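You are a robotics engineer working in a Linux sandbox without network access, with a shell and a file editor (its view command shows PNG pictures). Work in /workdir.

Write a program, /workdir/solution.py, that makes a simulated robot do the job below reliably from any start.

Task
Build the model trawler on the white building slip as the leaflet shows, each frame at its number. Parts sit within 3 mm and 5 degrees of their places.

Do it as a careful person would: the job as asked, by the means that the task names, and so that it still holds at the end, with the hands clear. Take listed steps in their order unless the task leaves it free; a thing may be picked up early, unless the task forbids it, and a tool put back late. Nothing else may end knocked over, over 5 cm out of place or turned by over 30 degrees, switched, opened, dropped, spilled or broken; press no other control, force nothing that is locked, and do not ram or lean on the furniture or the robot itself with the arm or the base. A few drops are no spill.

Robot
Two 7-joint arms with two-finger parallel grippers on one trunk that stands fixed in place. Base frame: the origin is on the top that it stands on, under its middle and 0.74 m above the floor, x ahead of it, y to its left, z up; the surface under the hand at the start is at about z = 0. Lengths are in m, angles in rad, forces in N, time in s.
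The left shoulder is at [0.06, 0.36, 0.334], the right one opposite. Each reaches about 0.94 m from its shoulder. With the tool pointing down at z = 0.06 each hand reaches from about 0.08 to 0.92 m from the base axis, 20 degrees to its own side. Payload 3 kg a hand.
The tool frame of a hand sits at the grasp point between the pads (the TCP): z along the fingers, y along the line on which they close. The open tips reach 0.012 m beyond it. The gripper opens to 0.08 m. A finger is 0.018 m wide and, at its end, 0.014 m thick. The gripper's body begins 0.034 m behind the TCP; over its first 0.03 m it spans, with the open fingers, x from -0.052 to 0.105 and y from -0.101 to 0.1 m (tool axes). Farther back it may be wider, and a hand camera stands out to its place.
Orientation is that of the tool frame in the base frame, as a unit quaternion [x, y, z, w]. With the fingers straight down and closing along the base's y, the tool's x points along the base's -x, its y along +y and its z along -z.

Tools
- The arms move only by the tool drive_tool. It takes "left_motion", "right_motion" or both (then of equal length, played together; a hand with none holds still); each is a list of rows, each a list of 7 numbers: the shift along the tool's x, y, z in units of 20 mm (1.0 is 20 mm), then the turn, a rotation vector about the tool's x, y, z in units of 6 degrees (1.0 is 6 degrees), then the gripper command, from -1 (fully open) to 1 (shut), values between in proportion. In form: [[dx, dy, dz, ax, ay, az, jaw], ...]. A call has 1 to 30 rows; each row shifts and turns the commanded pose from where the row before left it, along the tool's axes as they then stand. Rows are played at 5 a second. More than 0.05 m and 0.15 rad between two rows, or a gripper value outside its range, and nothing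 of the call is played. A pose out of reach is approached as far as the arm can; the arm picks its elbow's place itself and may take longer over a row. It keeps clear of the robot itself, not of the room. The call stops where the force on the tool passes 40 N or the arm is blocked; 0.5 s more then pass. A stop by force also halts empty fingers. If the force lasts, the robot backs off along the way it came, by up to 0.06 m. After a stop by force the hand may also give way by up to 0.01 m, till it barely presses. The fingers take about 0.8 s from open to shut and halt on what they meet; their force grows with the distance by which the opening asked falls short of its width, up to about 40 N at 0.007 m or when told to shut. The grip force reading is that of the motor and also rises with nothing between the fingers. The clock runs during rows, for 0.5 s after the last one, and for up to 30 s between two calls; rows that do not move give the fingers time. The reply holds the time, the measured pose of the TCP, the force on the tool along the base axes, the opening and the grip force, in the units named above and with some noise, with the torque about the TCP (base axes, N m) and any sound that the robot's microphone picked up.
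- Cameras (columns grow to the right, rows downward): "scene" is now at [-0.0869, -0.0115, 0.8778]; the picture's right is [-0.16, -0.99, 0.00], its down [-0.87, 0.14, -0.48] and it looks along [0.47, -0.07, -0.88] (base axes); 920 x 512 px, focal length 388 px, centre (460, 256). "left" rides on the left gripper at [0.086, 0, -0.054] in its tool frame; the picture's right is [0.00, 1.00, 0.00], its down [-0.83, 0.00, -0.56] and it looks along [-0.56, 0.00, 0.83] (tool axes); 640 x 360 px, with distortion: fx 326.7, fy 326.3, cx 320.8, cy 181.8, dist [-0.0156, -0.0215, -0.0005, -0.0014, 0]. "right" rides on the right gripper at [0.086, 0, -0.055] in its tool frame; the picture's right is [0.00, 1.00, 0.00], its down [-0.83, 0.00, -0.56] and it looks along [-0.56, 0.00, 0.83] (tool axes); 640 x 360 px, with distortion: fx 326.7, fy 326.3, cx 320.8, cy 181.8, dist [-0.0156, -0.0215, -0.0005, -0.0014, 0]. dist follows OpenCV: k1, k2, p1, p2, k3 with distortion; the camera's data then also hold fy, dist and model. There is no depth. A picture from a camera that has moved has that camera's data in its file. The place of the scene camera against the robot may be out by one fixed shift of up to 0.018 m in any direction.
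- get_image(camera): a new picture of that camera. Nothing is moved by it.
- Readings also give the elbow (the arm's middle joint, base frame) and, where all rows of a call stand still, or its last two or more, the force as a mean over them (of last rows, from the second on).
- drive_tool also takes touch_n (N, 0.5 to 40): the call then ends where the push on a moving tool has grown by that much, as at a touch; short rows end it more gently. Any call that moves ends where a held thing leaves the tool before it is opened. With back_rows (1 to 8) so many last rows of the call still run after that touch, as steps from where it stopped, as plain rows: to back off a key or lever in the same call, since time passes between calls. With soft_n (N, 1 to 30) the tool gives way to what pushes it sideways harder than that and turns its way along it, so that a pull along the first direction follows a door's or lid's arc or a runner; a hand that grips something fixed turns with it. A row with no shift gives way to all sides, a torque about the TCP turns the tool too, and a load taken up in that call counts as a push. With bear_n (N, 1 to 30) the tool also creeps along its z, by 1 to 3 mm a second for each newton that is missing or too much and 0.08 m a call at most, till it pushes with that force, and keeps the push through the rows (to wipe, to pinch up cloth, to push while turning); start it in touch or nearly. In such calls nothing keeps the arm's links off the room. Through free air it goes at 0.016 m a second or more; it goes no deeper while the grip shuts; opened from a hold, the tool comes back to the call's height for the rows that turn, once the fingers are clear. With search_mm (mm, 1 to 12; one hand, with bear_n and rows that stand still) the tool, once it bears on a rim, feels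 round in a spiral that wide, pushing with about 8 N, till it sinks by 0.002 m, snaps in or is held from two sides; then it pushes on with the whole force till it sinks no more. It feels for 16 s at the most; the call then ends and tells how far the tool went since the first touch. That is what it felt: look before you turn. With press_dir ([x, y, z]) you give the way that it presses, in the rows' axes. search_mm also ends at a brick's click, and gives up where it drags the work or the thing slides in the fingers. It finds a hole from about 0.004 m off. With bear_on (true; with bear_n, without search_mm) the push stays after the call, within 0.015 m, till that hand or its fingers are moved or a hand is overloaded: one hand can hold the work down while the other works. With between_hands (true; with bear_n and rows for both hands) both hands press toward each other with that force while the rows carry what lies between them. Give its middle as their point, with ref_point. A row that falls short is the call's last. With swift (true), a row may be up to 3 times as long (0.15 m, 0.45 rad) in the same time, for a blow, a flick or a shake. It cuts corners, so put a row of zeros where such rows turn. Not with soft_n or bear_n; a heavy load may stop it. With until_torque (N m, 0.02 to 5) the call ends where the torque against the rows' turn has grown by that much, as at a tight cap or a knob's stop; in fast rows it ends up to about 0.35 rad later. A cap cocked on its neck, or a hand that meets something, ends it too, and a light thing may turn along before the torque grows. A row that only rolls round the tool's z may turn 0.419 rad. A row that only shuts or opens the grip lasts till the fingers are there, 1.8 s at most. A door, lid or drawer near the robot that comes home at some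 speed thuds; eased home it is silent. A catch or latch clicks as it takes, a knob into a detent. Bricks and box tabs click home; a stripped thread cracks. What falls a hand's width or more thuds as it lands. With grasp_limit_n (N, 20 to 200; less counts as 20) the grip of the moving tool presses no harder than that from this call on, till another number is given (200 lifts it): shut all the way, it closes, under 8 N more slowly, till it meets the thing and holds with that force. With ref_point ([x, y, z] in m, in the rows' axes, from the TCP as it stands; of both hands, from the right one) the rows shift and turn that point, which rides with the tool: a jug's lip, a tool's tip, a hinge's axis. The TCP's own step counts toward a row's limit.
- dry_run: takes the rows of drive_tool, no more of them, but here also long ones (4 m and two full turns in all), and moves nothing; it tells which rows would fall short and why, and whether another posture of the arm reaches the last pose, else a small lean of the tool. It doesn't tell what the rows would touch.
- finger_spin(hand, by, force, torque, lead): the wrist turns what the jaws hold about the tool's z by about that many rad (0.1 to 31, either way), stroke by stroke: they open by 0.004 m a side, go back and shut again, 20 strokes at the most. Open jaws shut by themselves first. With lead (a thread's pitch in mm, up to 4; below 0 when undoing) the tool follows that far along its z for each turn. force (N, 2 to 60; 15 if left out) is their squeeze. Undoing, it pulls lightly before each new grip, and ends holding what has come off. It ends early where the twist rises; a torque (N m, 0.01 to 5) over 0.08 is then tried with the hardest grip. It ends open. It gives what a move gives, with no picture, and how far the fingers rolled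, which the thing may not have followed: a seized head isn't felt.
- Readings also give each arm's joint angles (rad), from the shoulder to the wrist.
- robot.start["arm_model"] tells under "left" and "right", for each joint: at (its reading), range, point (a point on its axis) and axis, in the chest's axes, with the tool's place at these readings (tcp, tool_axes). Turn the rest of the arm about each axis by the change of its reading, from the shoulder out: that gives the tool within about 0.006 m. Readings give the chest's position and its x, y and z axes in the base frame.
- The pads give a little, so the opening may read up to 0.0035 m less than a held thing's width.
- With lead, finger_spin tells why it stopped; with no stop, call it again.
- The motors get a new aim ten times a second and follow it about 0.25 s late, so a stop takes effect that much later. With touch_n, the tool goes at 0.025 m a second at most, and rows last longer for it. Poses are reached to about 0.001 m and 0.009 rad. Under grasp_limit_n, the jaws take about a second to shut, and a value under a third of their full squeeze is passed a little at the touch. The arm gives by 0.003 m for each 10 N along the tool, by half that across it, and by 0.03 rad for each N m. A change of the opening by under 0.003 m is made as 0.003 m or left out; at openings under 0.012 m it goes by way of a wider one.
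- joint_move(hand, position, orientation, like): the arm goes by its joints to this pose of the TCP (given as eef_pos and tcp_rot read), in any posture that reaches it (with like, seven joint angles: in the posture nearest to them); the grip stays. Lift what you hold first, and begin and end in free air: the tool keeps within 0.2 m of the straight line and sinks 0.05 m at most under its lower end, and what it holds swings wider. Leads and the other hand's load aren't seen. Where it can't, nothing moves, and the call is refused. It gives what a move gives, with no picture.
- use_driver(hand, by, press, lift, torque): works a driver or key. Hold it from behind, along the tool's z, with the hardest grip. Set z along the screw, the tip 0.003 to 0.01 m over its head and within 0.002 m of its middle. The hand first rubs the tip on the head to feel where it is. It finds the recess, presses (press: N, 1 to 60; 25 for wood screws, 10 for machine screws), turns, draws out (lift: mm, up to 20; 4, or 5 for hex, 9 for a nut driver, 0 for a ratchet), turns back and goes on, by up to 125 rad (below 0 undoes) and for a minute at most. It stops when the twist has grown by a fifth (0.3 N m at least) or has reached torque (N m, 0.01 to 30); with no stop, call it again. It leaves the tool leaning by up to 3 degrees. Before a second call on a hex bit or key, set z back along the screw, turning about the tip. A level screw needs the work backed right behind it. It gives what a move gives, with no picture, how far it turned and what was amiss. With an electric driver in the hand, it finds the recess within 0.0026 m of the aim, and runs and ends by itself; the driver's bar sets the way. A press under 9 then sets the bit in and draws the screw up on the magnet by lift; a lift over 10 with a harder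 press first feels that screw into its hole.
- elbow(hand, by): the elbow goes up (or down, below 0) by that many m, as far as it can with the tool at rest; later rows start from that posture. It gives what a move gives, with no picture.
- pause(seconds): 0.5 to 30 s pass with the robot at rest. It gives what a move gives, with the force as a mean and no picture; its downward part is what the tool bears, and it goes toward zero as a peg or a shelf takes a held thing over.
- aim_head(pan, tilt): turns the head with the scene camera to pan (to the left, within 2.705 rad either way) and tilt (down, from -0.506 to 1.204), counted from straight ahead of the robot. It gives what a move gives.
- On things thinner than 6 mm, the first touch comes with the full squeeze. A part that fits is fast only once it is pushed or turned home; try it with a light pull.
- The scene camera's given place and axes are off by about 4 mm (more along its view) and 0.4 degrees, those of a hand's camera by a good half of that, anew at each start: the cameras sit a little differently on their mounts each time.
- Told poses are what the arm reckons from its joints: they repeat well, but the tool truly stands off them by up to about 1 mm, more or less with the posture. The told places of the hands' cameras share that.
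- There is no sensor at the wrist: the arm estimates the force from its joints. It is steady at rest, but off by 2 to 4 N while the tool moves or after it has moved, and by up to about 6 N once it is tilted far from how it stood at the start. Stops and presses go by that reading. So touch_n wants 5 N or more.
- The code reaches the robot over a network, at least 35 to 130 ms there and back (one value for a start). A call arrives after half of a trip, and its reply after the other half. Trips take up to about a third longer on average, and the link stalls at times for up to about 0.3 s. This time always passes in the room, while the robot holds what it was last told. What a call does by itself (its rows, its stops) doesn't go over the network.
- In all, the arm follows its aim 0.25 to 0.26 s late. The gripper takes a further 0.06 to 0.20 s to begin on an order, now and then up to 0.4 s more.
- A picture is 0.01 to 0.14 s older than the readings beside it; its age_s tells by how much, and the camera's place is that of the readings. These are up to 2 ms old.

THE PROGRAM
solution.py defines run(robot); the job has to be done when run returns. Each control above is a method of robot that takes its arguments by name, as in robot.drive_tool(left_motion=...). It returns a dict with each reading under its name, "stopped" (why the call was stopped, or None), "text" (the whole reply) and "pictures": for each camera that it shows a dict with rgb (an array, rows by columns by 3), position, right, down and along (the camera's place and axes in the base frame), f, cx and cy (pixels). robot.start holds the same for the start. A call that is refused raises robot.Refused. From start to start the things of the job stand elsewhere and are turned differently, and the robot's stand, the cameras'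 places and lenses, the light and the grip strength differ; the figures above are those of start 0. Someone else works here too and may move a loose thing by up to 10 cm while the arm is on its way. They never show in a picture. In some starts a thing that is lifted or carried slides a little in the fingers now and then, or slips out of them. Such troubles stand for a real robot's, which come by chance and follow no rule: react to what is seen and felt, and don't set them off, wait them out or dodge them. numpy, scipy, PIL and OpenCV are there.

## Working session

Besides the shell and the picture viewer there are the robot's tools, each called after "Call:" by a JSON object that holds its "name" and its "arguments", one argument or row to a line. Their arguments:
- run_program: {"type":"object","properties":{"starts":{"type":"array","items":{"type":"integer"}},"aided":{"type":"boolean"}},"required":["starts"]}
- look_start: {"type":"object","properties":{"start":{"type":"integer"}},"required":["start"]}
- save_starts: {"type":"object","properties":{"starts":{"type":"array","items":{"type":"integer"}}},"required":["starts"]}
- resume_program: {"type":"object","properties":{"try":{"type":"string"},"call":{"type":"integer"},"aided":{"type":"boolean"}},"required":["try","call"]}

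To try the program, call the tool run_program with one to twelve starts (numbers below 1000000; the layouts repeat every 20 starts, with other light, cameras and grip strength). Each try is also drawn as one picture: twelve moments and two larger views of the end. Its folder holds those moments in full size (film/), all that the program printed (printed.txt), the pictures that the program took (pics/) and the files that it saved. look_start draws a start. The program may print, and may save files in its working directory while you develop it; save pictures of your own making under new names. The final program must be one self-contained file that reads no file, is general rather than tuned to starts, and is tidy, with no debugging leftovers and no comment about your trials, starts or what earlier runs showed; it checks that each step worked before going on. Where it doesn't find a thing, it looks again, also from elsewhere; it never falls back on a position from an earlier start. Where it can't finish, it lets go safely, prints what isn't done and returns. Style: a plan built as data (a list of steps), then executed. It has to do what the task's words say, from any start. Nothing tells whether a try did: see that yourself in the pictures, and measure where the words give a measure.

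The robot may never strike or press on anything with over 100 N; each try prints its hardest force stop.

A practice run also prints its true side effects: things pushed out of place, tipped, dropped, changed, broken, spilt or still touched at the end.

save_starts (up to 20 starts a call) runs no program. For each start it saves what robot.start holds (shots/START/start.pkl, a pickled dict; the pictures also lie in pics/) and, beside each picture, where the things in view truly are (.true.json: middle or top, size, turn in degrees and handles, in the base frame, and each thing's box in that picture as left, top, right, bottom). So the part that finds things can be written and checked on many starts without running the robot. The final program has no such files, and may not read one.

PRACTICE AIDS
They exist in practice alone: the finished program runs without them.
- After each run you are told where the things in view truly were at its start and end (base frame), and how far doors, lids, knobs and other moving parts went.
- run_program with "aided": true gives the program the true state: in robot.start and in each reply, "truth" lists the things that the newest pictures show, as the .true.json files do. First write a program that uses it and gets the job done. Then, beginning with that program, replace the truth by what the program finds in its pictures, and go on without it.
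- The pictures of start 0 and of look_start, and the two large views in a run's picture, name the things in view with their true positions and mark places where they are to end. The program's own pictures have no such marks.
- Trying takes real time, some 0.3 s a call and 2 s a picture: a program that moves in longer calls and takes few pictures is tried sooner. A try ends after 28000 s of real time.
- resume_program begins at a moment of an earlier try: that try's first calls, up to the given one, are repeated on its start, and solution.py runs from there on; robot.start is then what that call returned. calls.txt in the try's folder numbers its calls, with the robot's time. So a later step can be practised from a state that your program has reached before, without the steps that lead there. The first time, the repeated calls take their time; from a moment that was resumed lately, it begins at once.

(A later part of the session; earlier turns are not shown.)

```bash
cd /workdir/dev; ls; wc -l src/*.py; cat build.sh; cat src/00_head.py src/10_shapes.py
```

```text
a.png
b.png
b1.py
b2.py
build.sh
c.png
cal_004_start0.pk
cal_006_start3.pk
cal_007_start1.pk
cal_009_start13.pk
cal_009_start15.pk
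cal_009_start2.pk
cal_009_start5.pk
cal_009_start7.pk
cal_009_start9.pk
debug.py
dv.py
e1.py
e2.py
e3.py
e4.py
e5.py
e6.py
e7.py
e8.py
ed.py
fake.py
kin0.py
lg.py
mlib.py
mont.py
o1
obs.pkl
q.py
src
src_old1
t1.py
t2.py
t3.py
t4.py
t5.py
tints.pk
tr.py
u1.py
u10.py
u11.py
u12.py
u13.py
u2.py
u3.py
u4.py
u5.py
u6.py
u7.py
u8.py
u9.py
vis0.py
w1.py
w2.py
w3.py
w4.py
w5.py
wh3.pk
x1.py
xlib.py
y1.py
y2.py
y3.py
y4.py
y5.py
  101 src/00_head.py
  288 src/10_shapes.py
  323 src/20_vision.py
  178 src/30_search.py
   64 src/40_arm.py
  237 src/50_hand.py
  141 src/60_parts.py
  227 src/70_site.py
  140 src/75_choice.py
  195 src/80_work.py
   44 src/90_plan.py
 1938 total
#!/bin/bash
# build.sh [final]
cd /workdir/dev
if [ "$1" = final ]; then cat src/*.py > ../solution.py; else (cat src/*.py debug.py; echo '_hook()'; [ -n "$1" ] && cat $1) > ../solution.py; fi
python3 -c "compile(open('/workdir/solution.py').read(),'s','exec')"; wc -l ../solution.py
"""Builds the model trawler on its slip with two arms and their hand cameras.

Lengths are in mm, angles in degrees unless said otherwise, poses are 4x4
matrices. Boat axes: x to the bow, y to port, z up from the top of the slip.
"""
import itertools
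import math
from dataclasses import dataclass, field, replace
from functools import cached_property

import cv2
import numpy as np
from scipy.ndimage import gaussian_filter1d, maximum_filter1d
from scipy.spatial import KDTree
from scipy.spatial.transform import Rotation

RNG = np.random.default_rng(0)
EX, EY, EZ = np.eye(3)
DOWN = np.diag([-1.0, 1.0, -1.0])


class Trouble(Exception):
    """Something did not work; the step may be tried again."""


# ---------------------------------------------------------------- geometry

def pose(p=(0, 0, 0), R=np.eye(3)):
    T = np.eye(4)
    T[:3, :3], T[:3, 3] = R, p
    return T


def poses(p, R):
    T = np.tile(np.eye(4), (len(p), 1, 1))
    T[:, :3, :3], T[:, :3, 3] = R, p
    return T


def rot(axis, angle):
    return Rotation.from_rotvec(np.asarray(axis, float) * math.radians(angle)).as_matrix()


def rotvec(R):
    return np.degrees(Rotation.from_matrix(R).as_rotvec())


def from_rotvec(v):
    return Rotation.from_rotvec(np.radians(v)).as_matrix()


def inv(T):
    return pose(-T[:3, :3].T @ T[:3, 3], T[:3, :3].T)


def apply(T, points):
    return np.asarray(points, float) @ T[:3, :3].T + T[:3, 3]


def apply_each(many, points):
    return points @ many[:, :3, :3].transpose(0, 2, 1) + many[:, None, :3, 3]


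def shifted(T, by):
    T = T.copy()
    T[..., :3, 3] += by
    return T


def turned(T, R, about):
    return pose(about, R) @ pose(-about) @ T


def turn_onto(a, b):
    """The least rotation that takes one direction into another."""
    return Rotation.align_vectors([b], [a])[0].as_matrix()


def wrap(angle):
    return (angle + 180) % 360 - 180


def nudge(x):
    """The pose for three shifts and a rotation vector."""
    return pose(x[:3], from_rotvec(x[3:]))


def gap(A, B):
    """Distance and angle between two poses."""
    return np.linalg.norm(A[:3, 3] - B[:3, 3]), np.linalg.norm(rotvec(A[:3, :3] @ B[:3, :3].T))


def unit(v):
    return v / (np.linalg.norm(v, axis=-1, keepdims=True) + 1e-12)


def tool_down(yaw, pitch=0.0):
    """Tool axes; at yaw 0 the camera is on the robot's side, and pitch raises it."""
    return rot(EZ, yaw) @ rot(EY, pitch) @ DOWN


# ------------------------------------------------------------------ shapes

# A paint's tints (log red/green, log blue/green) run from pale to full, with a scatter around that line.
# Its log brightness against white lies between the last two numbers.
PAINTS = {
    "mat": ((-0.22, 0.18), (-0.30, 0.22), 0.025, -1.5, -0.5),
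    "white": ((0.01, -0.04), (-0.01, 0.03), 0.025, -0.8, 0.1),
    "wood": ((0.09, -0.15), (0.16, -0.33), 0.025, -1.6, -0.1),
    "deck": ((0.17, -0.22), (0.24, -0.38), 0.025, -1.5, -0.3),
    "brown": ((0.17, -0.01), (0.42, -0.24), 0.035, -2.2, -0.5),
    "spar": ((0.27, -0.31), (0.38, -0.54), 0.030, -1.5, -0.8),
    "navy": ((-0.30, 0.21), (-0.52, 0.29), 0.025, -1.7, -0.7),
    "brass": ((0.14, -0.40), (0.22, -0.78), 0.030, -1.3, -0.2),
    "glass": ((-0.03, 0.02), (-0.20, 0.16), 0.025, -1.6, -1.0),
    "door": ((0.08, -0.06), (0.20, -0.14), 0.025, -1.8, -1.1),
    "black": ((0.00, 0.00), (-0.04, 0.06), 0.025, -2.2, -0.9),
    "red": ((0.30, 0.00), (1.05, -0.11), 0.035, -1.3, -0.3),
    "orange": ((0.26, -0.20), (0.50, -0.85), 0.045, -1.0, -0.1),
    "yellow": ((0.06, -0.42), (0.12, -1.30), 0.025, -1.3, -0.1),
    "green": ((-0.15, -0.14), (-0.57, -0.60), 0.040, -1.3, -0.3),
    "blue": ((-0.27, 0.28), (-0.64, 0.45), 0.025, -1.1, -0.2),
    "purple": ((0.09, 0.20), (0.40, 0.70), 0.035, -1.1, -0.2),
}
PAINT_NO = {name: i for i, name in enumerate(PAINTS)}
UNKNOWN = PAINT_NO[None] = len(PAINTS)
LABELS = ("red", "orange", "yellow", "green", "blue", "purple", "black")


def rect(a0, a1, b0, b1):
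    return [(a0, b0), (a1, b0), (a1, b1), (a0, b1)]


def circle(a, b, radius, n=16):
    return [(a + radius * math.cos(t), b + radius * math.sin(t)) for t in np.arange(n) * 2 * math.pi / n]


def mirrored(half, axis):
    """Closes an outline of which one half is given."""
    half = np.array(half, float)
    other = half[::-1].copy()
    other[:, axis] *= -1
    return np.vstack([half, other])


def lifted(outline, axis, level):
    return np.insert(np.array(outline, float), axis, level, axis=1)


def area_vector(corners):
    return np.cross(corners, np.roll(corners, -1, 0)).sum(0) / 2


class Shape:
    """A rigid thing as painted flat faces with their edges."""

    def __init__(self):
        self.faces, self.edges, self.solid = [], [], []

    def _face(self, corners, outward, paint, solid):
        normal = unit(area_vector(corners))
        self.faces.append((corners, normal * np.sign(normal @ outward), PAINT_NO[paint]))
        self.solid.append(solid)
        return len(self.faces) - 1

    def loft(self, low, high, paint):
        """The solid between two outlines with matching corners."""
        up = unit(area_vector(low))
        if up @ (high[0] - low[0]) < 0:
            low, high, up = low[::-1], high[::-1], -up
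        bottom, top = self._face(low, -up, paint, True), self._face(high, up, paint, True)
        pairs = list(zip(range(len(low)), np.roll(range(len(low)), -1)))
        sides = [self._face(np.array([low[i], low[j], high[j], high[i]]),
                            np.cross(low[j] - low[i], up), paint, True) for i, j in pairs]
        for i, j in pairs:
            self.edges += [(low[i], low[j], bottom, sides[i]), (high[i], high[j], top, sides[i]),
                           (low[j], high[j], sides[i], sides[j])]
        return self

    def prism(self, outline, axis, low, high, paint):
        return self.loft(lifted(outline, axis, low), lifted(outline, axis, high), paint)

    def box(self, x0, x1, y0, y1, z0, z1, paint):
        return self.prism(rect(x0, x1, y0, y1), 2, z0, z1, paint)

    def patch(self, outline, axis, level, side, paint):
        """A sticker, window or hole on a face that looks along side * axis."""
        corners = lifted(outline, axis, level + 0.05 * side)
        face = self._face(corners, side * np.eye(3)[axis], paint, False)
        self.edges += [(a, b, face, face) for a, b in zip(corners, np.roll(corners, -1, 0))]
        return self

    @cached_property
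    def table(self):
        """Corners, each face's first corner, normals, edge ends, edge faces and which edges are sharp."""
        corners = np.vstack([f[0] for f in self.faces])
        starts = np.cumsum([0] + [len(f[0]) for f in self.faces])
        normals = np.array([f[1] for f in self.faces])
        ends = np.array([e[:2] for e in self.edges])
        sides = np.array([e[2:] for e in self.edges])
        sharp = (sides[:, 0] == sides[:, 1]) | ((normals[sides[:, 0]] * normals[sides[:, 1]]).sum(1) < 0.75)
        return corners, starts, normals, ends, sides, sharp

    @cached_property
    def outline(self):
        """Points along the solid's edges."""
        points = np.vstack([a + np.linspace(0, 1, 2 + int(np.linalg.norm(b - a) / 6))[:, None] * (b - a)
                            for a, b, face, _ in self.edges if self.solid[face]])
        return points[np.unique(np.floor(points / 3.9), axis=0, return_index=True)[1]]

    @cached_property
    def middle(self):
        return (self.outline.min(0) + self.outline.max(0)) / 2

    @cached_property
    def radius(self):
        return np.linalg.norm(self.outline - self.middle, axis=1).max()

    @cached_property
    def dabs(self):
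        """Sample points of the painted surface with normals, paints and weights; small faces and rare paints count more."""
        rows = []
        for i, (corners, normal, paint) in enumerate(self.faces):
            area = np.linalg.norm(area_vector(corners))
            if paint == UNKNOWN or area < 1:
                continue
            points = grid_over(corners, normal)
            points = points[lies_on(points, corners, normal)]
            share = area / max(len(points), 1)
            for j, (other, other_normal, _) in enumerate(self.faces):
                if j != i and (self.solid[i] or j > i and not self.solid[j]) and abs(normal @ other_normal) > 0.999:
                    points = points[~lies_on(points, other, other_normal)]
            rows += [(*p, *normal, paint, share, share / math.sqrt(max(area, 100))) for p in points]
        rows = np.array(rows)
        paints, areas, chances = rows[:, 6].astype(int), rows[:, 7], rows[:, 8]
        chances /= np.sqrt(np.bincount(paints, chances))[paints]
        weights = areas / chances / np.sqrt(np.bincount(paints, areas))[paints]
        pick = np.searchsorted(np.cumsum(chances) / chances.sum(), (np.arange(180) + 0.5) / 180)
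        return rows[pick, :3], rows[pick, 3:6], paints[pick], weights[pick] / weights[pick].sum()


def flat_outline(corners, normal):
    """A face's corners in its own plane, with the plane's axes."""
    along = unit(corners[1] - corners[0])
    axes = np.array([along, np.cross(normal, along)])
    return ((corners - corners[0]) @ axes.T).astype(np.float32), axes


def grid_over(corners, normal, count=233):
    """Evenly spread points over the rectangle around a face."""
    outline, axes = flat_outline(corners, normal)
    shares = np.c_[(np.arange(count) + 0.5) / count, np.arange(count) * 0.618034 % 1]
    return (outline.min(0) + shares * np.ptp(outline, axis=0)) @ axes + corners[0]


def lies_on(points, corners, normal):
    outline, axes = flat_outline(corners, normal)
    on = np.abs((points - corners[0]) @ normal) < 0.2
    on[on] = [cv2.pointPolygonTest(outline, p, False) > 0 for p in ((points[on] - corners[0]) @ axes.T).tolist()]
    return on


STATIONS = [-110 + 40 * k for k in range(7)]
TABS = (-130, -10, 30, 150)
PLUG, HATCH, SOCKET = -50.8, 65.0, 113.3
FUNNEL = -41.4  # from the plug
SHEER = 60.0    # height of the tops of keel, frames and stringers over the slip
PLAY = 0.4      # clearance on each side of a joint
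SLOT = 2 + PLAY
FRAMES = ((34, 36, 4.0), (43, 44, 4.0), (50, 48, 4.0), (54, 48, 4.0), (47, 48, 4.0), (38, 48, 3.0), (22, 46, 2.3))


def board_shape():
    return Shape().box(-380, 380, -180, 180, -10, 0, None).patch(rect(-380, 380, -180, 180), 2, 0, 1, "mat")


def leaflet_shape():
    """The sheet, facing -x, with its two large pictures of the boat. Origin: the middle of its foot."""
    s = Shape().box(0, 3, -210, 210, 0, 300, None)
    s.patch([(-24, 38), (-24, 62), (-45, 71), (-104, 79), (-150, 70), (-196, 50), (-150, 29), (-104, 21), (-45, 28)],
            0, 0, -1, "deck")
    s.patch([(148, 77), (135, 85), (95, 77), (60, 58), (48, 46), (75, 47), (135, 68)], 0, 0, -1, "deck")
    return s.patch(rect(-85, -63, 39, 61), 0, -0.1, -1, "navy").patch(rect(-145, -124, 40, 60), 0, -0.1, -1, "navy")


def slip_shape():
    s = Shape().box(-170, 170, -45, 45, -16, 0, "white").box(-147.5, 147.5, -8.8, 8.8, 0, 10, "white")
    s.patch(rect(-140.5, 140.5, -SLOT, SLOT), 2, 10, 1, None)
    for x, label in zip(STATIONS, LABELS):
        s.patch(circle(x, -33, 7.4), 2, 0, 1, label)
    return s


def keel_shape():
    """Origin: the middle of the top edge."""
    cuts = [(x, [(SLOT, 0), (SLOT, -24), (-SLOT, -24), (-SLOT, 0)]) for x in STATIONS]
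    cuts += [(x, [(5, 0), (5, 5.5), (3.5, 7), (-3.5, 7), (-5, 5.5), (-5, 0)]) for x in TABS]
    top = [(x + dx, z) for x, cut in sorted(cuts, reverse=True) for dx, z in cut]
    outline = [(-140, -60), (140, -60), (140, -48), (160, -30), (175, 0)] + top + [(-140, 0)]
    return Shape().prism(outline, 1, -2, 2, "wood")


def frame_shape(k):
    """Origin: the middle of the top edge."""
    half, height, power = FRAMES[k]
    side = [(half * math.sin(t) ** (2 / power), -height * math.cos(t) ** (2 / power))
            for t in np.radians([3, 10, 22, 35, 48, 60, 72, 83])]
    notch = [(23.9, 0), (23.9, -10), (18.1, -10), (18.1, 0)] if k < 6 else []
    s = Shape().prism(mirrored([(SLOT, -24), (SLOT, -height)] + side + [(half, 0)] + notch, 0), 0, -2, 2, "wood")
    s.patch(rect(-2, 2, -16, 16), 2, 0, 1, LABELS[k])
    for face in (-1, 1):
        s.patch(circle(0, -11, 7.5), 0, 2 * face, face, LABELS[k])
    return s


def stringer_shape():
    """Origin: its centre."""
    return Shape().box(-112.5, 112.5, -2.5, 2.5, -5, 5, "brown")


def deck_shape(half_outline, tabs, origin):
    s = Shape().prism(mirrored(half_outline, 1) - (origin, 0), 2, 0, 4, "deck")
    for x in tabs:
        s.patch(rect(x - origin - 5 - PLAY, x - origin + 5 + PLAY, -SLOT, SLOT), 2, 4, 1, None)
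    return s


def aft_deck_shape():
    """Origin: the underside below the plug for the wheelhouse."""
    s = deck_shape([(-143, 22), (-110, 37), (-70, 45.5), (-30, 52), (9.2, 53.7)], TABS[:2], PLUG)
    s.box(-57.4, 22.8, -20, 20, 4, 18, "white").prism(circle(FUNNEL, 0, 8), 2, 18, 42.5, "navy")
    s.box(-11.8, 11.8, -10, 10, 18, 23.5, "wood")
    return s.loft(lifted(rect(-11.8, 11.8, -10, 10), 2, 23.5), lifted(rect(-10.3, 10.3, -8.5, 8.5), 2, 25), "wood")


def fore_deck_shape():
    """Origin: the underside below the hatch."""
    s = deck_shape([(11, 54.8), (50, 50), (90, 41), (130, 26), (178, 3)], TABS[2:], HATCH)
    s.box(-19, 19, -18, 18, 4, 18.5, "navy").prism(circle(SOCKET - HATCH, 0, 8), 2, 4, 20, "wood")
    return s.patch(circle(SOCKET - HATCH, 0, 5.4), 2, 20, 1, None)


def wheelhouse_shape():
    """Origin: 17 mm above the middle of its foot."""
    s = Shape().box(-18, 18, -18, 18, -17, 13, "white").box(-21, 21, -20, 20, 13, 15.7, "navy")
    s.prism(circle(10, 0, 2.6, 8), 2, 15.7, 20.7, "brass").patch(rect(-12.5, 12.5, -10.5, 10.5), 2, -17, -1, None)
    for y in (-11.2, 0, 11.2):
        s.patch(rect(y - 4.5, y + 4.5, -0.3, 9.5), 0, 18, 1, "glass")
    for side in (-1, 1):
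        s.patch(rect(1.2, 14, -0.3, 9.5), 1, 18 * side, side, "glass")
        s.patch(rect(-14, -3, -14, 9.5), 1, 18 * side, side, "door")
    return s


def mast_shape():
    """Origin: 62 mm above its foot."""
    s = Shape()
    profile = [(-0.5, 4, "spar"), (15.5, 4, "spar"), (16, 5, "spar"), (52, 5, "spar"), (84.5, 3.5, "white"),
               (85, 4.3, "white"), (89, 4.3, "white"), (91.5, 2.2, None)]
    for (z0, r0, paint), (z1, r1, _) in zip(profile, profile[1:]):
        s.loft(lifted(circle(0, 0, r0), 2, z0 - 62), lifted(circle(0, 0, r1), 2, z1 - 62), paint)
    return s


def finger_shape():
    """What the camera sees of the finger on the tool's +y side, its pad at y = 0."""
    s = Shape().box(-9.5, 9.5, 0, 9, -7, 9.5, "black").box(-9.5, 9.5, 9, 14.5, -7, 9.5, None)
    s.loft(lifted(rect(-10, 10, 1, 16), 2, -5), lifted(rect(-11, 11, 1, 27), 2, -22), None)
    return s.box(-11, 11, 1, 28, -36, -22, None)


def blocks(*boxes):
    s = Shape()
    for box in boxes:
        s.box(*box, "wood")
    return s


FINGER = finger_shape()
KEEL_STAND = blocks(*[(x - 10, x + 10, y - 3, y + 3, -60, -46) for x in (-80, 80) for y in (-5.5, 5.5)])
FRAME_STAND = blocks((-12, -SLOT, -2, 2, -50, -10), (SLOT, 12, -2, 2, -50, -10), (-SLOT, SLOT, -2, 2, -50, -24))
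STRINGER_STAND = blocks(*[(x - 6, x + 6, y - 2.5, y + 2.5, -10, 1) for x in (-79, 79) for y in (-5.7, 5.7)])
MAST_STAND = blocks((-11, 11, -11, 11, -62, -48))


@dataclass(eq=False)
class Thing:
    shape: Shape
    pose: np.ndarray = None
```

```bash
cd /workdir/dev; cat src/20_vision.py
```

```text
# ------------------------------------------------------------------ vision

NEAR = 8.0  # nothing nearer to the lens is drawn


def clipped(corners):
    """The part of a polygon (camera axes) that lies beyond NEAR."""
    kept = []
    for a, b in zip(corners, np.roll(corners, -1, 0)):
        if a[2] >= NEAR:
            kept.append(a)
        if (a[2] >= NEAR) != (b[2] >= NEAR):
            kept.append(a + (b - a) * (NEAR - a[2]) / (b[2] - a[2]))
    return np.array(kept)


class Camera:
    """What is learnt about one hand camera: its true place on its mount and its colour cast."""

    def __init__(self):
        self.offset = np.eye(4)
        self.casts = []

    @property
    def cast(self):
        return np.median(self.casts[:6], axis=0)


class Lens:
    """A pinhole camera that can draw things."""

    def __init__(self, place, focal, centre, size):
        self.told, self.fingers = place, []
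        self.focal, self.centre, self.size = np.array(focal), np.array(centre), np.array(size)

    @property
    def pose(self):
        return self.told

    def pixels(self, points):
        """Picture places of points in camera axes."""
        return points[..., :2] / np.maximum(points[..., 2:], 1e-3) * self.focal + self.centre

    def inside(self, px, margin=0):
        return ((px >= margin) & (px <= self.size - 1 - margin)).all(-1)

    def shows(self, shape, T):
        return self.inside(self.pixels(apply(inv(self.pose) @ T, shape.outline))).mean() > 0.15

    def index(self, px):
        px = np.clip(np.rint(px), 0, self.size - 1).astype(np.intp)
        return px[..., 1], px[..., 0]

    def render(self, things, under=None):
        """Inverse depth, paint and face number of each pixel, drawn over an earlier rendering if one is given."""
        if under is None:
            shape = tuple(self.size[::-1])
            under = np.zeros(shape, np.float32), np.full(shape, UNKNOWN, np.int8), np.zeros(shape, np.int32)
            things = self.fingers + list(things)
        nearness, paints, faces = (layer.copy() for layer in under)
        number = faces.max()
        for thing in things:
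            T = inv(self.pose) @ thing.pose
            corners, starts, normals = thing.shape.table[:3]
            corners, normals = apply(T, corners), normals @ T[:3, :3].T
            offsets = (corners[starts[:-1]] * normals).sum(1)
            for i in np.flatnonzero(offsets < -1e-3):
                polygon = corners[starts[i]:starts[i + 1]]
                if polygon[:, 2].min() < NEAR:
                    polygon = clipped(polygon)
                    if len(polygon) < 3:
                        continue
                px = self.pixels(polygon)
                low = np.maximum(np.floor(px.min(0)), 0).astype(int)
                high = np.minimum(np.ceil(px.max(0)) + 1, self.size).astype(int)
                if (high <= low).any():
                    continue
                mask = np.zeros(tuple((high - low)[::-1]), np.uint8)
                cv2.fillPoly(mask, [np.rint((px - low) * 16).astype(np.int32)], 1, shift=4)
                slope = normals[i] / offsets[i]
                x, y = ((np.arange(low[k], high[k]) - self.centre[k]) / self.focal[k] * slope[k] for k in (0, 1))
                near = np.clip(y[:, None] + x + slope[2], 1 / polygon[:, 2].max(), 1 / polygon[:, 2].min())
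                window = np.s_[low[1]:high[1], low[0]:high[0]]
                front = (mask > 0) & (near > nearness[window])
                nearness[window][front] = near[front]
                paints[window][front] = thing.shape.faces[i][2]
                faces[window][front] = number + 1 + i
            number += len(normals)
        return nearness, paints, faces


class View(Lens):
    """One undistorted picture from a hand camera."""

    def __init__(self, picture, camera, hand_pose, opening):
        axes = Rotation.from_matrix(np.array([picture[k] for k in ("right", "down", "along")], float).T)
        rgb = np.asarray(picture["rgb"], np.float32)
        super().__init__(pose(np.array(picture["position"]) * 1000, axes.as_matrix()),
                         (picture["f"], picture.get("fy", picture["f"])), (picture["cx"], picture["cy"]),
                         rgb.shape[1::-1])
        self.camera, self.hand_pose = camera, hand_pose
        K = np.array([[self.focal[0], 0, self.centre[0]], [0, self.focal[1], self.centre[1]], [0, 0, 1]])
        maps = cv2.initUndistortRectifyMap(K, np.array(picture.get("dist", [0] * 5), float), None, K,
                                           tuple(self.size), cv2.CV_32FC1)
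        self.rgb = np.clip(cv2.remap(rgb, *maps, cv2.INTER_CUBIC, borderMode=cv2.BORDER_REPLICATE), 0, 255)
        self.fingers = [Thing(FINGER, hand_pose @ pose(R=rot(EZ, turn)) @ pose((0, opening / 2, 0)))
                        for turn in (0, 180)]
        tint = self._tint()[::3, ::3].reshape(-1, 3)
        grey = tint[np.abs(tint[:, :2]).max(1) < 0.22]
        if len(grey) > 100:
            camera.casts.append(np.median(grey[grey[:, 2] >= np.median(grey[:, 2]), :2], axis=0))

    def _tint(self):
        logs = np.log(cv2.GaussianBlur(self.rgb, (0, 0), 0.7) + 4)
        return np.dstack([logs[..., 0] - logs[..., 1], logs[..., 2] - logs[..., 1], logs.mean(2)])

    @property
    def pose(self):
        return self.told @ self.camera.offset

    @cached_property
    def tint(self):
        """Tints without the colour cast; brightness against white, judged by the lightest pixels or the mat."""
        tint = self._tint() - np.float32([*self.camera.cast, 0])
        mat = tint[..., 2][np.abs(tint[..., :2] - np.mean(PAINTS["mat"][:2], 0)).max(2) < 0.05]
        tint[..., 2] -= max(np.percentile(tint[..., 2], 97), np.percentile(mat, 75) + 0.6 if len(mat) > 5000 else 0)
        return tint

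    @cached_property
    def misfit(self):
        """For each paint, how much worse than the best paint it fits each pixel; last, an unknown paint."""
        a, b, light = self.tint.transpose(2, 0, 1).copy()
        costs = []
        for (a0, b0), (a1, b1), radius, dark, bright in PAINTS.values():
            da, db = a1 - a0, b1 - b0
            share = np.clip(((a - a0) * da + (b - b0) * db) / (da * da + db * db), 0, 1)
            off = ((a - a0 - share * da) ** 2 + (b - b0 - share * db) ** 2) / radius ** 2
            costs.append(3 * np.log1p((off + ((light - np.clip(light, dark, bright)) / 0.15) ** 2) / 4))
        costs = np.array(costs)
        costs -= costs.min(0)
        return np.concatenate([costs, np.full_like(costs[:1], 1.0)]).astype(np.float16)

    def edge_points(self, thing, layers):
        """Points on the thing's visible edges (camera axes), their picture normals and the paints on both sides."""
        T = inv(self.pose) @ thing.pose
        corners, starts, normals, ends, sides, sharp = thing.shape.table
        facing = ((apply(T, corners[starts[:-1]]) * (normals @ T[:3, :3].T)).sum(1) < 0)[sides]
        ends = apply(T, ends[(facing[:, 0] != facing[:, 1]) | (facing[:, 0] & sharp)])
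        length = np.linalg.norm(ends[:, 1] - ends[:, 0], axis=1)
        counts = np.ceil(length * self.focal[0] / np.maximum(ends[..., 2].min(1), 40) / 2).astype(int)
        edge = np.repeat(np.arange(len(ends)), counts)
        share = (np.arange(len(edge)) - np.repeat(np.cumsum(counts) - counts, counts) + 0.5) / counts[edge]
        along = (ends[:, 1] - ends[:, 0])[edge]
        points = ends[edge, 0] + share[:, None] * along
        px = self.pixels(points)
        step = self.pixels(points + along / counts[edge, None] * 0.01) - px
        travelled = np.cumsum(np.minimum(np.linalg.norm(step, axis=1) * 100, 4)) // 4
        across = unit(step)[:, ::-1] * (1, -1)
        nearness, paints, faces = layers
        a, b = self.index(px - 1.6 * across), self.index(px + 1.6 * across)
        behind = 1 / np.maximum(np.minimum.reduce([nearness[a], nearness[b], nearness[self.index(px)]]), 1e-6)
        hidden = points[:, 2] > 1 / np.maximum(nearness[self.index(px)], 1e-6) + 10
        keep = (np.diff(travelled, prepend=-1) > 0) & (points[:, 2] > NEAR) & self.inside(px, 3)
        keep &= (faces[a] != faces[b]) & (points[:, 2] < behind + 1.0) & ~hidden
        return points[keep], across[keep], paints[a][keep], paints[b][keep]

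    def profiles(self, px, across, paint_a, paint_b, reach):
        """Across each edge point, in half pixels: the picture's slope and how much it looks like that edge."""
        steps = np.arange(-2 * reach - 4, 2 * reach + 5) / 2
        line = px[:, None] + steps[:, None] * across[:, None]
        beside = across[:, None, ::-1] * (1, -1)
        rgb = sum(cv2.remap(self.rgb, *np.float32(line + k * beside).transpose(2, 0, 1), cv2.INTER_LINEAR,
                            borderMode=cv2.BORDER_REPLICATE) for k in (-1.2, 0, 1.2)) / 3
        opponent = rgb @ np.float32([[0.2, 1, 0], [0.2, -1, -1], [0.2, 0, 1]])
        slope = np.linalg.norm(gaussian_filter1d(opponent, 1.4, axis=1, order=1), axis=2)
        contrast = slope / (gaussian_filter1d(rgb.mean(2), 4, axis=1) + 25)
        ridge = slope / (maximum_filter1d(slope, 7, axis=1) + 1e-6)
        index = self.index(line)
        like_a, like_b = (np.exp(-0.5 * self.misfit[(paint[:, None], *index)].astype(np.float32))
                          for paint in (paint_a, paint_b))

        def gate(like, like_other, paint, other, side):
            here, there = (np.s_[:, :-8], np.s_[:, 8:])[::side]
            known = (paint != UNKNOWN)[:, None]
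            open_side = 1 - 0.6 * like_other[here] * (other != UNKNOWN)[:, None]
            return 0.15 + 0.85 * np.where(known, like[here], open_side)

        gates = gate(like_a, like_b, paint_a, paint_b, 1) * gate(like_b, like_a, paint_b, paint_a, -1)
        score = (contrast ** 2 / (contrast ** 2 + 0.012 ** 2) * ridge ** 4)[:, 4:-4] * gates
        return slope[:, 4:-4], score * self.inside(line[:, 4:-4], 1)

    def jacobian(self, points, across, frame):
        """Pixels that edge points move across their edges per mm and degree of a nudge in the given frame."""
        F = inv(self.pose) @ frame
        lens = across * self.focal / points[:, 2:]
        push = np.c_[lens, -(lens * points[:, :2]).sum(1) / points[:, 2]]
        return np.c_[push @ F[:3, :3], np.radians(np.cross(points - F[:3, 3], push) @ F[:3, :3])]


def best_shift(J, slope, score, start, spread):
    """The parameters, with a prior around zero, that lay the edge points best on the edges in their profiles.

    The profiles were taken at `start`. Also returns the share of the points that found an edge,
    in which those count more that tell more about the parameters.
    """
    count, width = score.shape
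    reach, rows = (width - 1) / 4, np.arange(count)
    J, start = J * spread, start / spread
    weight = min(1.0, 40 / count)

    def cell(x):
        return np.clip(np.rint(((x - start) @ J.T + reach) * 2), 0, width - 1).astype(np.intp)

    crowd = start[None]
    for blur in (reach / 2, reach / 3, reach / 5, 0.9, 0.6):
        merit = np.log(0.1 + gaussian_filter1d(maximum_filter1d(score, 1 + 2 * int(blur), axis=1), blur, axis=1))
        merit[:, [0, -1]] = np.log(0.1)
        stride = np.linalg.cholesky(np.linalg.inv(np.eye(len(start)) + J.T @ J / count / blur ** 2))
        crowd = np.vstack([crowd, crowd[RNG.integers(len(crowd), size=700)]
                           + RNG.normal(size=(700, len(start))) @ stride.T * RNG.uniform(0.2, 1, (700, 1))])
        total = weight * merit[rows, cell(crowd)].sum(1) - (crowd ** 2).sum(1) / 2
        crowd = crowd[np.argsort(-total)[:12]]
    x = crowd[0]
    peaks = np.pad((slope[:, 1:-1] >= slope[:, :-2]) & (slope[:, 1:-1] > slope[:, 2:]), ((0, 0), (1, 1)))
    places = np.arange(width) / 2 - reach
    for blur in (1.0, 0.8, 0.6, 0.6, 0.6):
        expected = J @ (x - start)
        pull = score * peaks / (1 + ((places - expected[:, None]) / blur) ** 2) ** 2
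        k = np.clip(pull.argmax(1), 1, width - 2)
        before, top, after = slope[rows, k - 1], slope[rows, k], slope[rows, k + 1]
        found = places[k] + np.clip((after - before) / (4 * (2 * top - before - after) + 1e-9), -0.3, 0.3)
        w = pull[rows, k] * weight / 0.5 ** 2
        information = np.eye(len(x)) + J.T @ (J * w[:, None])
        x = np.linalg.solve(information, J.T @ (w * (found + J @ start)))
    support = np.minimum(1, 2.5 * score[rows, k]) * peaks[rows, k] * (np.abs(found - J @ (x - start)) < 1.2)
    leverage = (J @ np.linalg.inv(np.eye(len(x)) + J.T @ J) * J).sum(1)
    return x * spread, float(np.average(support, weights=leverage + leverage.mean() / 2))


@dataclass
class Fit:
    pose: np.ndarray
    change: np.ndarray = field(default_factory=lambda: np.zeros(6))
    support: float = 0.0    # share of the expected edges that the pictures show
    match: float = 0.0      # how well the pixels have the expected paints, 0 to 1
    points: int = 0
    square: bool = False    # it was taken to lie flat in one of its rests

    @property
    def merit(self):
        return (self.support + 0.06 * self.square) * math.sqrt(self.match)

    @property
    def sound(self):
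        return self.support > 0.42 and self.match > 0.4 and self.points >= 30


def edge_evidence(view, things, under, reach):
    """Edge points of the things in one view with their normals and profiles; None if too few show."""
    layers = view.render(things, under)
    points, across, a, b = (np.concatenate(x) for x in zip(*(view.edge_points(t, layers) for t in things)))
    if len(points) < 6:
        return None
    pick = RNG.permutation(len(points))[:700]
    points, across = points[pick], across[pick]
    return (points, across, *view.profiles(view.pixels(points), across, a[pick], b[pick], reach))


def paint_match(views, unders, things):
    """How well the things' paints show where they should: the mean over the paints, the worst counted twice."""
    sums = np.zeros((2, UNKNOWN + 1))
    for view, under in zip(views, unders):
        _, paints, faces = view.render(things, under)
        rows, columns = np.nonzero(faces > under[2].max())
        paint = paints[rows, columns]
        around = view.index(np.c_[columns, rows] + np.array([[(0, 0)], [(1, 0)], [(-1, 0)], [(0, 1)], [(0, -1)]]))
        like = np.exp(-0.5 * view.misfit[(paint, *around)].astype(np.float32).min(0))
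        sums += [np.bincount(paint, w, UNKNOWN + 1) for w in (like, None)]
    shown = sums[1, :UNKNOWN] >= 25
    if not shown.any():
        return 0.0
    shares = sums[0, :UNKNOWN][shown] / sums[1, :UNKNOWN][shown]
    return float(np.r_[shares, shares.min()].mean())


def fit(things, views, scene, frame, spread, reaches=(12, 5, 3)):
    """Moves the things as one body, by a nudge of `frame` within `spread`, onto their edges in the views.

    The scene holds what else is known to stand there. The result's pose is that of the moved frame.
    """
    spread = np.maximum(np.asarray(spread, float), 1e-3)
    unders = [view.render(scene) for view in views]
    x, result = np.zeros(6), Fit(frame)

    def moved():
        return [Thing(t.shape, frame @ nudge(x) @ inv(frame) @ t.pose) for t in things]

    for reach in reaches:
        pivot = pose(apply(frame, x[:3]), frame[:3, :3])
        seen = [(view, edge_evidence(view, moved(), under, reach)) for view, under in zip(views, unders)]
        seen = [(view.jacobian(e[0], e[1], pivot), e[2], e[3]) for view, e in seen if e]
        if not seen:
            return Fit(frame)
        x, support = best_shift(*(np.concatenate(column) for column in zip(*seen)), x, spread)
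        result = Fit(frame @ nudge(x), x, support, points=sum(len(J) for J, _, _ in seen))
    result.match = paint_match(views, unders, moved())
    return result


def calibrate(camera, views, slip, scene):
    """Finds the camera's true place on its mount from views of the slip; returns the slip's pose for that hand."""
    spread = np.array([3, 3, 3, 0.3, 0.3, 0.3, 6, 6, 0.5, 0.15, 0.1, 1.5])
    start, x = slip.pose, np.zeros(12)
    for reach in (16, 8, 4, 3):
        camera.offset, here = nudge(x[:6]), Thing(slip.shape, start @ nudge(x[6:]))
        seen = [(view, edge_evidence(view, [here], view.render(scene), reach)) for view in views]
        seen = [(np.c_[-view.jacobian(e[0], e[1], view.pose), view.jacobian(e[0], e[1], here.pose)], e[2], e[3])
                for view, e in seen if e]
        x, support = best_shift(*(np.concatenate(column) for column in zip(*seen)), x, spread)
    camera.offset = nudge(x[:6])
    return start @ nudge(x[6:]), support
```

```bash
cd /workdir/dev; cat src/30_search.py
```

```text
# ------------------------------------------------------------------ search

def discord(view, layers, bare):
    """How badly each pixel agrees with a rendering; `bare` is that figure where the rendering shows nothing."""
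    _, paints, faces = layers
    known = np.where(paints == UNKNOWN, 0, np.take_along_axis(view.misfit, paints[None].astype(np.intp), 0)[0])
    return np.where(faces > 0, known, bare).astype(np.float32)


def gain(thing, views, scene):
    """How much better the pixels that the thing covers are explained with it than without it."""
    total, count = 0.0, 1
    for view in views:
        without = view.render(scene)
        layers = view.render([thing], without)
        covered = layers[2] > without[2].max()
        before, after = (np.minimum(discord(view, x, view.misfit[PAINT_NO["white"]]), 5) for x in (without, layers))
        total += (before - after)[covered].sum()
        count += covered.sum()
    return total / count


class Evidence:
    """How much better than the known scene each of a shape's paints explains the pixels of one view."""

    def __init__(self, view, shape, scene):
        self.view, self.shape = view, shape
        layers = view.render(scene)
        self.nearness = layers[0]
        paints, self.layer = np.unique(shape.dabs[2], return_inverse=True)
        misfit = view.misfit[paints].astype(np.float32)
        table_or_robot = np.minimum(view.misfit[PAINT_NO["white" if scene else "mat"]], view.misfit[PAINT_NO["black"]] + 1)
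        gains = np.clip((discord(view, layers, table_or_robot) - misfit) / 3, -1, 1)
        self.gains = self.sharp = np.minimum(gains, np.maximum(1.3 - misfit / 3, -1))

    def blur(self, px):
        self.gains = np.array([cv2.GaussianBlur((g + cv2.dilate(g, np.ones((1 + 2 * round(px),) * 2))) / 2, (0, 0), px)
                               for g in self.sharp])

    def score(self, guesses):
        points, normals, _, weights = self.shape.dabs
        T = np.float32(inv(self.view.pose) @ guesses)
        x, y, z = (T[:, k, :3] @ np.float32(points.T) + T[:, k, 3:] for k in range(3))
        facing = -(np.einsum("ni,nij->nj", T[:, :3, 3], T[:, :3, :3]) @ np.float32(normals.T)
                   + np.float32((points * normals).sum(1))) / np.sqrt(x * x + y * y + z * z)
        z = np.maximum(z, NEAR)
        (fx, fy), (cx, cy), (width, height) = self.view.focal.tolist(), self.view.centre.tolist(), self.view.size
        column, row = (x / z * fx + cx + 0.5).astype(np.int32), (y / z * fy + cy + 0.5).astype(np.int32)
        shown = (facing > 0) & (column > 0) & (column < width) & (row > 0) & (row < height)
        cell = (row * width + column) * shown
        shown &= self.nearness.ravel()[cell] * (z - 4) < 1
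        return (self.gains.ravel()[cell + self.layer * width * height] * facing * shown) @ weights

    def guesses(self, count, rests, floors):
        """Poses that put a point of the shape on a pixel of its paint."""
        points, normals, _, _ = self.shape.dabs
        eye = self.view.pose[:3, 3]
        found = []
        for layer, gain in enumerate(self.sharp):
            blobs = cv2.connectedComponents(np.uint8(gain > 0.4))[1]
            rows, columns = np.nonzero(blobs)
            if len(rows) < 4:
                continue
            sizes = np.bincount(blobs[rows, columns])[blobs[rows, columns]]
            chances = np.minimum(sizes / 30, np.sqrt(30 / sizes))
            n = 2 * count // len(self.sharp)
            pick = RNG.choice(len(rows), n, p=chances / chances.sum())
            rays = np.c_[(np.c_[columns[pick], rows[pick]] - self.view.centre) / self.view.focal, np.ones(n)]
            rays = rays @ self.view.pose[:3, :3].T
            tilts = RNG.normal(size=(n, 3)) * 14 * (RNG.random((n, 1)) < (0.3 if len(rests) > 1 else 0))
            R = from_rotvec(tilts) @ from_rotvec(RNG.uniform(0, 360, (n, 1)) * EZ) @ RNG.choice(rests, n)
            dab = RNG.choice(np.flatnonzero(self.layer == layer), n)
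            anchors = np.einsum("nij,nj->ni", R, points[dab])
            heights = RNG.choice(floors, n) + anchors[:, 2] - (R[:, 2] @ self.shape.table[0].T).min(1)
            places = eye + rays * ((heights - eye[2]) / np.minimum(rays[:, 2], -0.05))[:, None] - anchors
            found.append(poses(places, R)[np.einsum("nij,nj,ni->n", R, normals[dab], rays) < 0])
        return found


def apart(shape, A, B):
    """How far the shape's points lie from one pose (or many) to another, at most."""
    points = np.c_[shape.dabs[0][::9], np.ones(20)]
    return np.linalg.norm((A - B) @ points.T, axis=-2).max(-1)


def distinct(shape, guesses, scores, count, spacing):
    """The best guesses that lie apart from one another."""
    order, kept = np.argsort(-scores)[:1500], []
    while len(order) and len(kept) < count:
        kept.append(order[0])
        order = order[apart(shape, guesses[order], guesses[order[0]]) > spacing]
    return guesses[kept], scores[kept]


def varied(shape, guesses, count, stride, level):
    """For each guess, itself and random neighbours about `stride` away; most of them stay level."""
    base = np.repeat(guesses, count, 0)
    n = len(base)
    step = RNG.normal(size=(n, 6)) * RNG.uniform(0.2, 1.2, (n, 1)) * stride * (RNG.random((n, 6)) < 0.6)
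    step[::count] = 0
    extents = np.ptp(shape.outline, axis=0) / 2
    R = base[:, :3, :3]
    shift = np.einsum("nij,nj->ni", R, step[:, :3] * np.sqrt(np.maximum(extents / 25, 1)))
    turn = np.einsum("nij,nj->ni", R, np.degrees(step[:, 3:]) / np.maximum(np.sqrt(extents @ extents - extents ** 2), 12))
    flat = RNG.random(n) < (1 if level else 0.5)
    shift[flat, 2], turn[flat, :2] = 0, 0
    turned = from_rotvec(turn) @ R
    return poses(base[:, :3, 3] + shift + (R - turned) @ shape.middle, turned)


def search(shape, views, scene, rests, floors, allowed, hints):
    """Likely poses of the shape with their scores, the best first.

    It lies in one of the `rests`, turned any way, with its lowest point at one of the heights `floors`.
    """
    evidence = [Evidence(view, shape, scene) for view in views]
    seeds = [g for e in evidence for g in e.guesses(9000 // len(views), rests, floors)]
    guesses = np.concatenate(seeds + [np.reshape(hints, (-1, 4, 4))])
    guesses = guesses[allowed(guesses)]
    if not len(guesses):
        return []

    def score(guesses):
        sunk = np.maximum(min(floors) - 3 - (guesses[:, 2, :3] @ shape.dabs[0][::4].T).min(1) - guesses[:, 2, 3], 0)
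        return sum(e.score(guesses) for e in evidence) - 0.02 * sunk - 9.0 * ~allowed(guesses)

    quarter_turns = [pose(shape.middle, rot(EZ, a)) @ pose(-shape.middle) for a in (90, 180, 270)]
    for blur, count, stride in ((2.5, 48, 5), (1.5, 16, 3), (0.7, 8, 1.5)):
        for e in evidence:
            e.blur(blur)
        guesses, scores = distinct(shape, guesses, score(guesses), count, 2 * stride + 3)
        guesses = np.concatenate([guesses, guesses[0] @ quarter_turns])
        for _ in range(6):
            brood = varied(shape, guesses, 900 // len(guesses), stride, len(rests) == 1).reshape(len(guesses), -1, 4, 4)
            scores = score(brood.reshape(-1, 4, 4)).reshape(brood.shape[:2])
            guesses, scores = brood[np.arange(len(brood)), scores.argmax(1)], scores.max(1)
    return list(zip(*distinct(shape, guesses, scores, 5, 6)))


def fit_one(shape, start, views, scene, spread, reaches=(12, 5, 3), axes=np.eye(3)):
    """Fits one shape by a nudge about its middle, along the given axes."""
    frame = pose(apply(start, shape.middle), axes)
    result = fit([Thing(shape, start)], views, scene, frame, spread, reaches)
    result.pose = result.pose @ inv(frame) @ start
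    return result


def settled(shape, T, rests, floors):
    """The pose laid square in the nearest rest, and on the nearest floor if that is close."""
    up = max((T[:3, :3] @ rest[2] for rest in rests), key=lambda v: v[2])
    T = turned(T, turn_onto(up, EZ), apply(T, shape.middle))
    drop = min(apply(T, shape.outline)[:, 2].min() - np.array(floors), key=abs)
    return shifted(T, -drop * EZ) if abs(drop) < 7 else T


def anywhere(guesses):
    return np.ones(len(guesses), bool)


def identify(shape, views, scene, rests, floors, allowed=anywhere, hints=()):
    """Fits of the shape to its likely places in the views, the best first."""
    guesses = search(shape, views, scene, rests, floors, allowed, hints)
    slack = max(3.0, shape.radius / 30)
    ranked = []
    for guess, score in guesses:
        if score < 0.4 * guesses[0][1] or score <= 0:
            break
        near = [v for v in views if v.shows(shape, guess)]
        best = fit_one(shape, settled(shape, guess, rests, floors), near, scene, (slack, slack, 0.4, 0.3, 0.3, 4))
        best.square = True
        if len(rests) > 1:
            free = fit_one(shape, guess, near, scene, (slack, slack, 3, 5, 5, 5))
            if free.merit > best.merit and (apart(shape, free.pose, best.pose) > 4 or not best.sound):
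                best = free
        ranked.append((best.merit * math.sqrt(score), best))
    return [best for _, best in sorted(ranked, key=lambda entry: -entry[0])]
```

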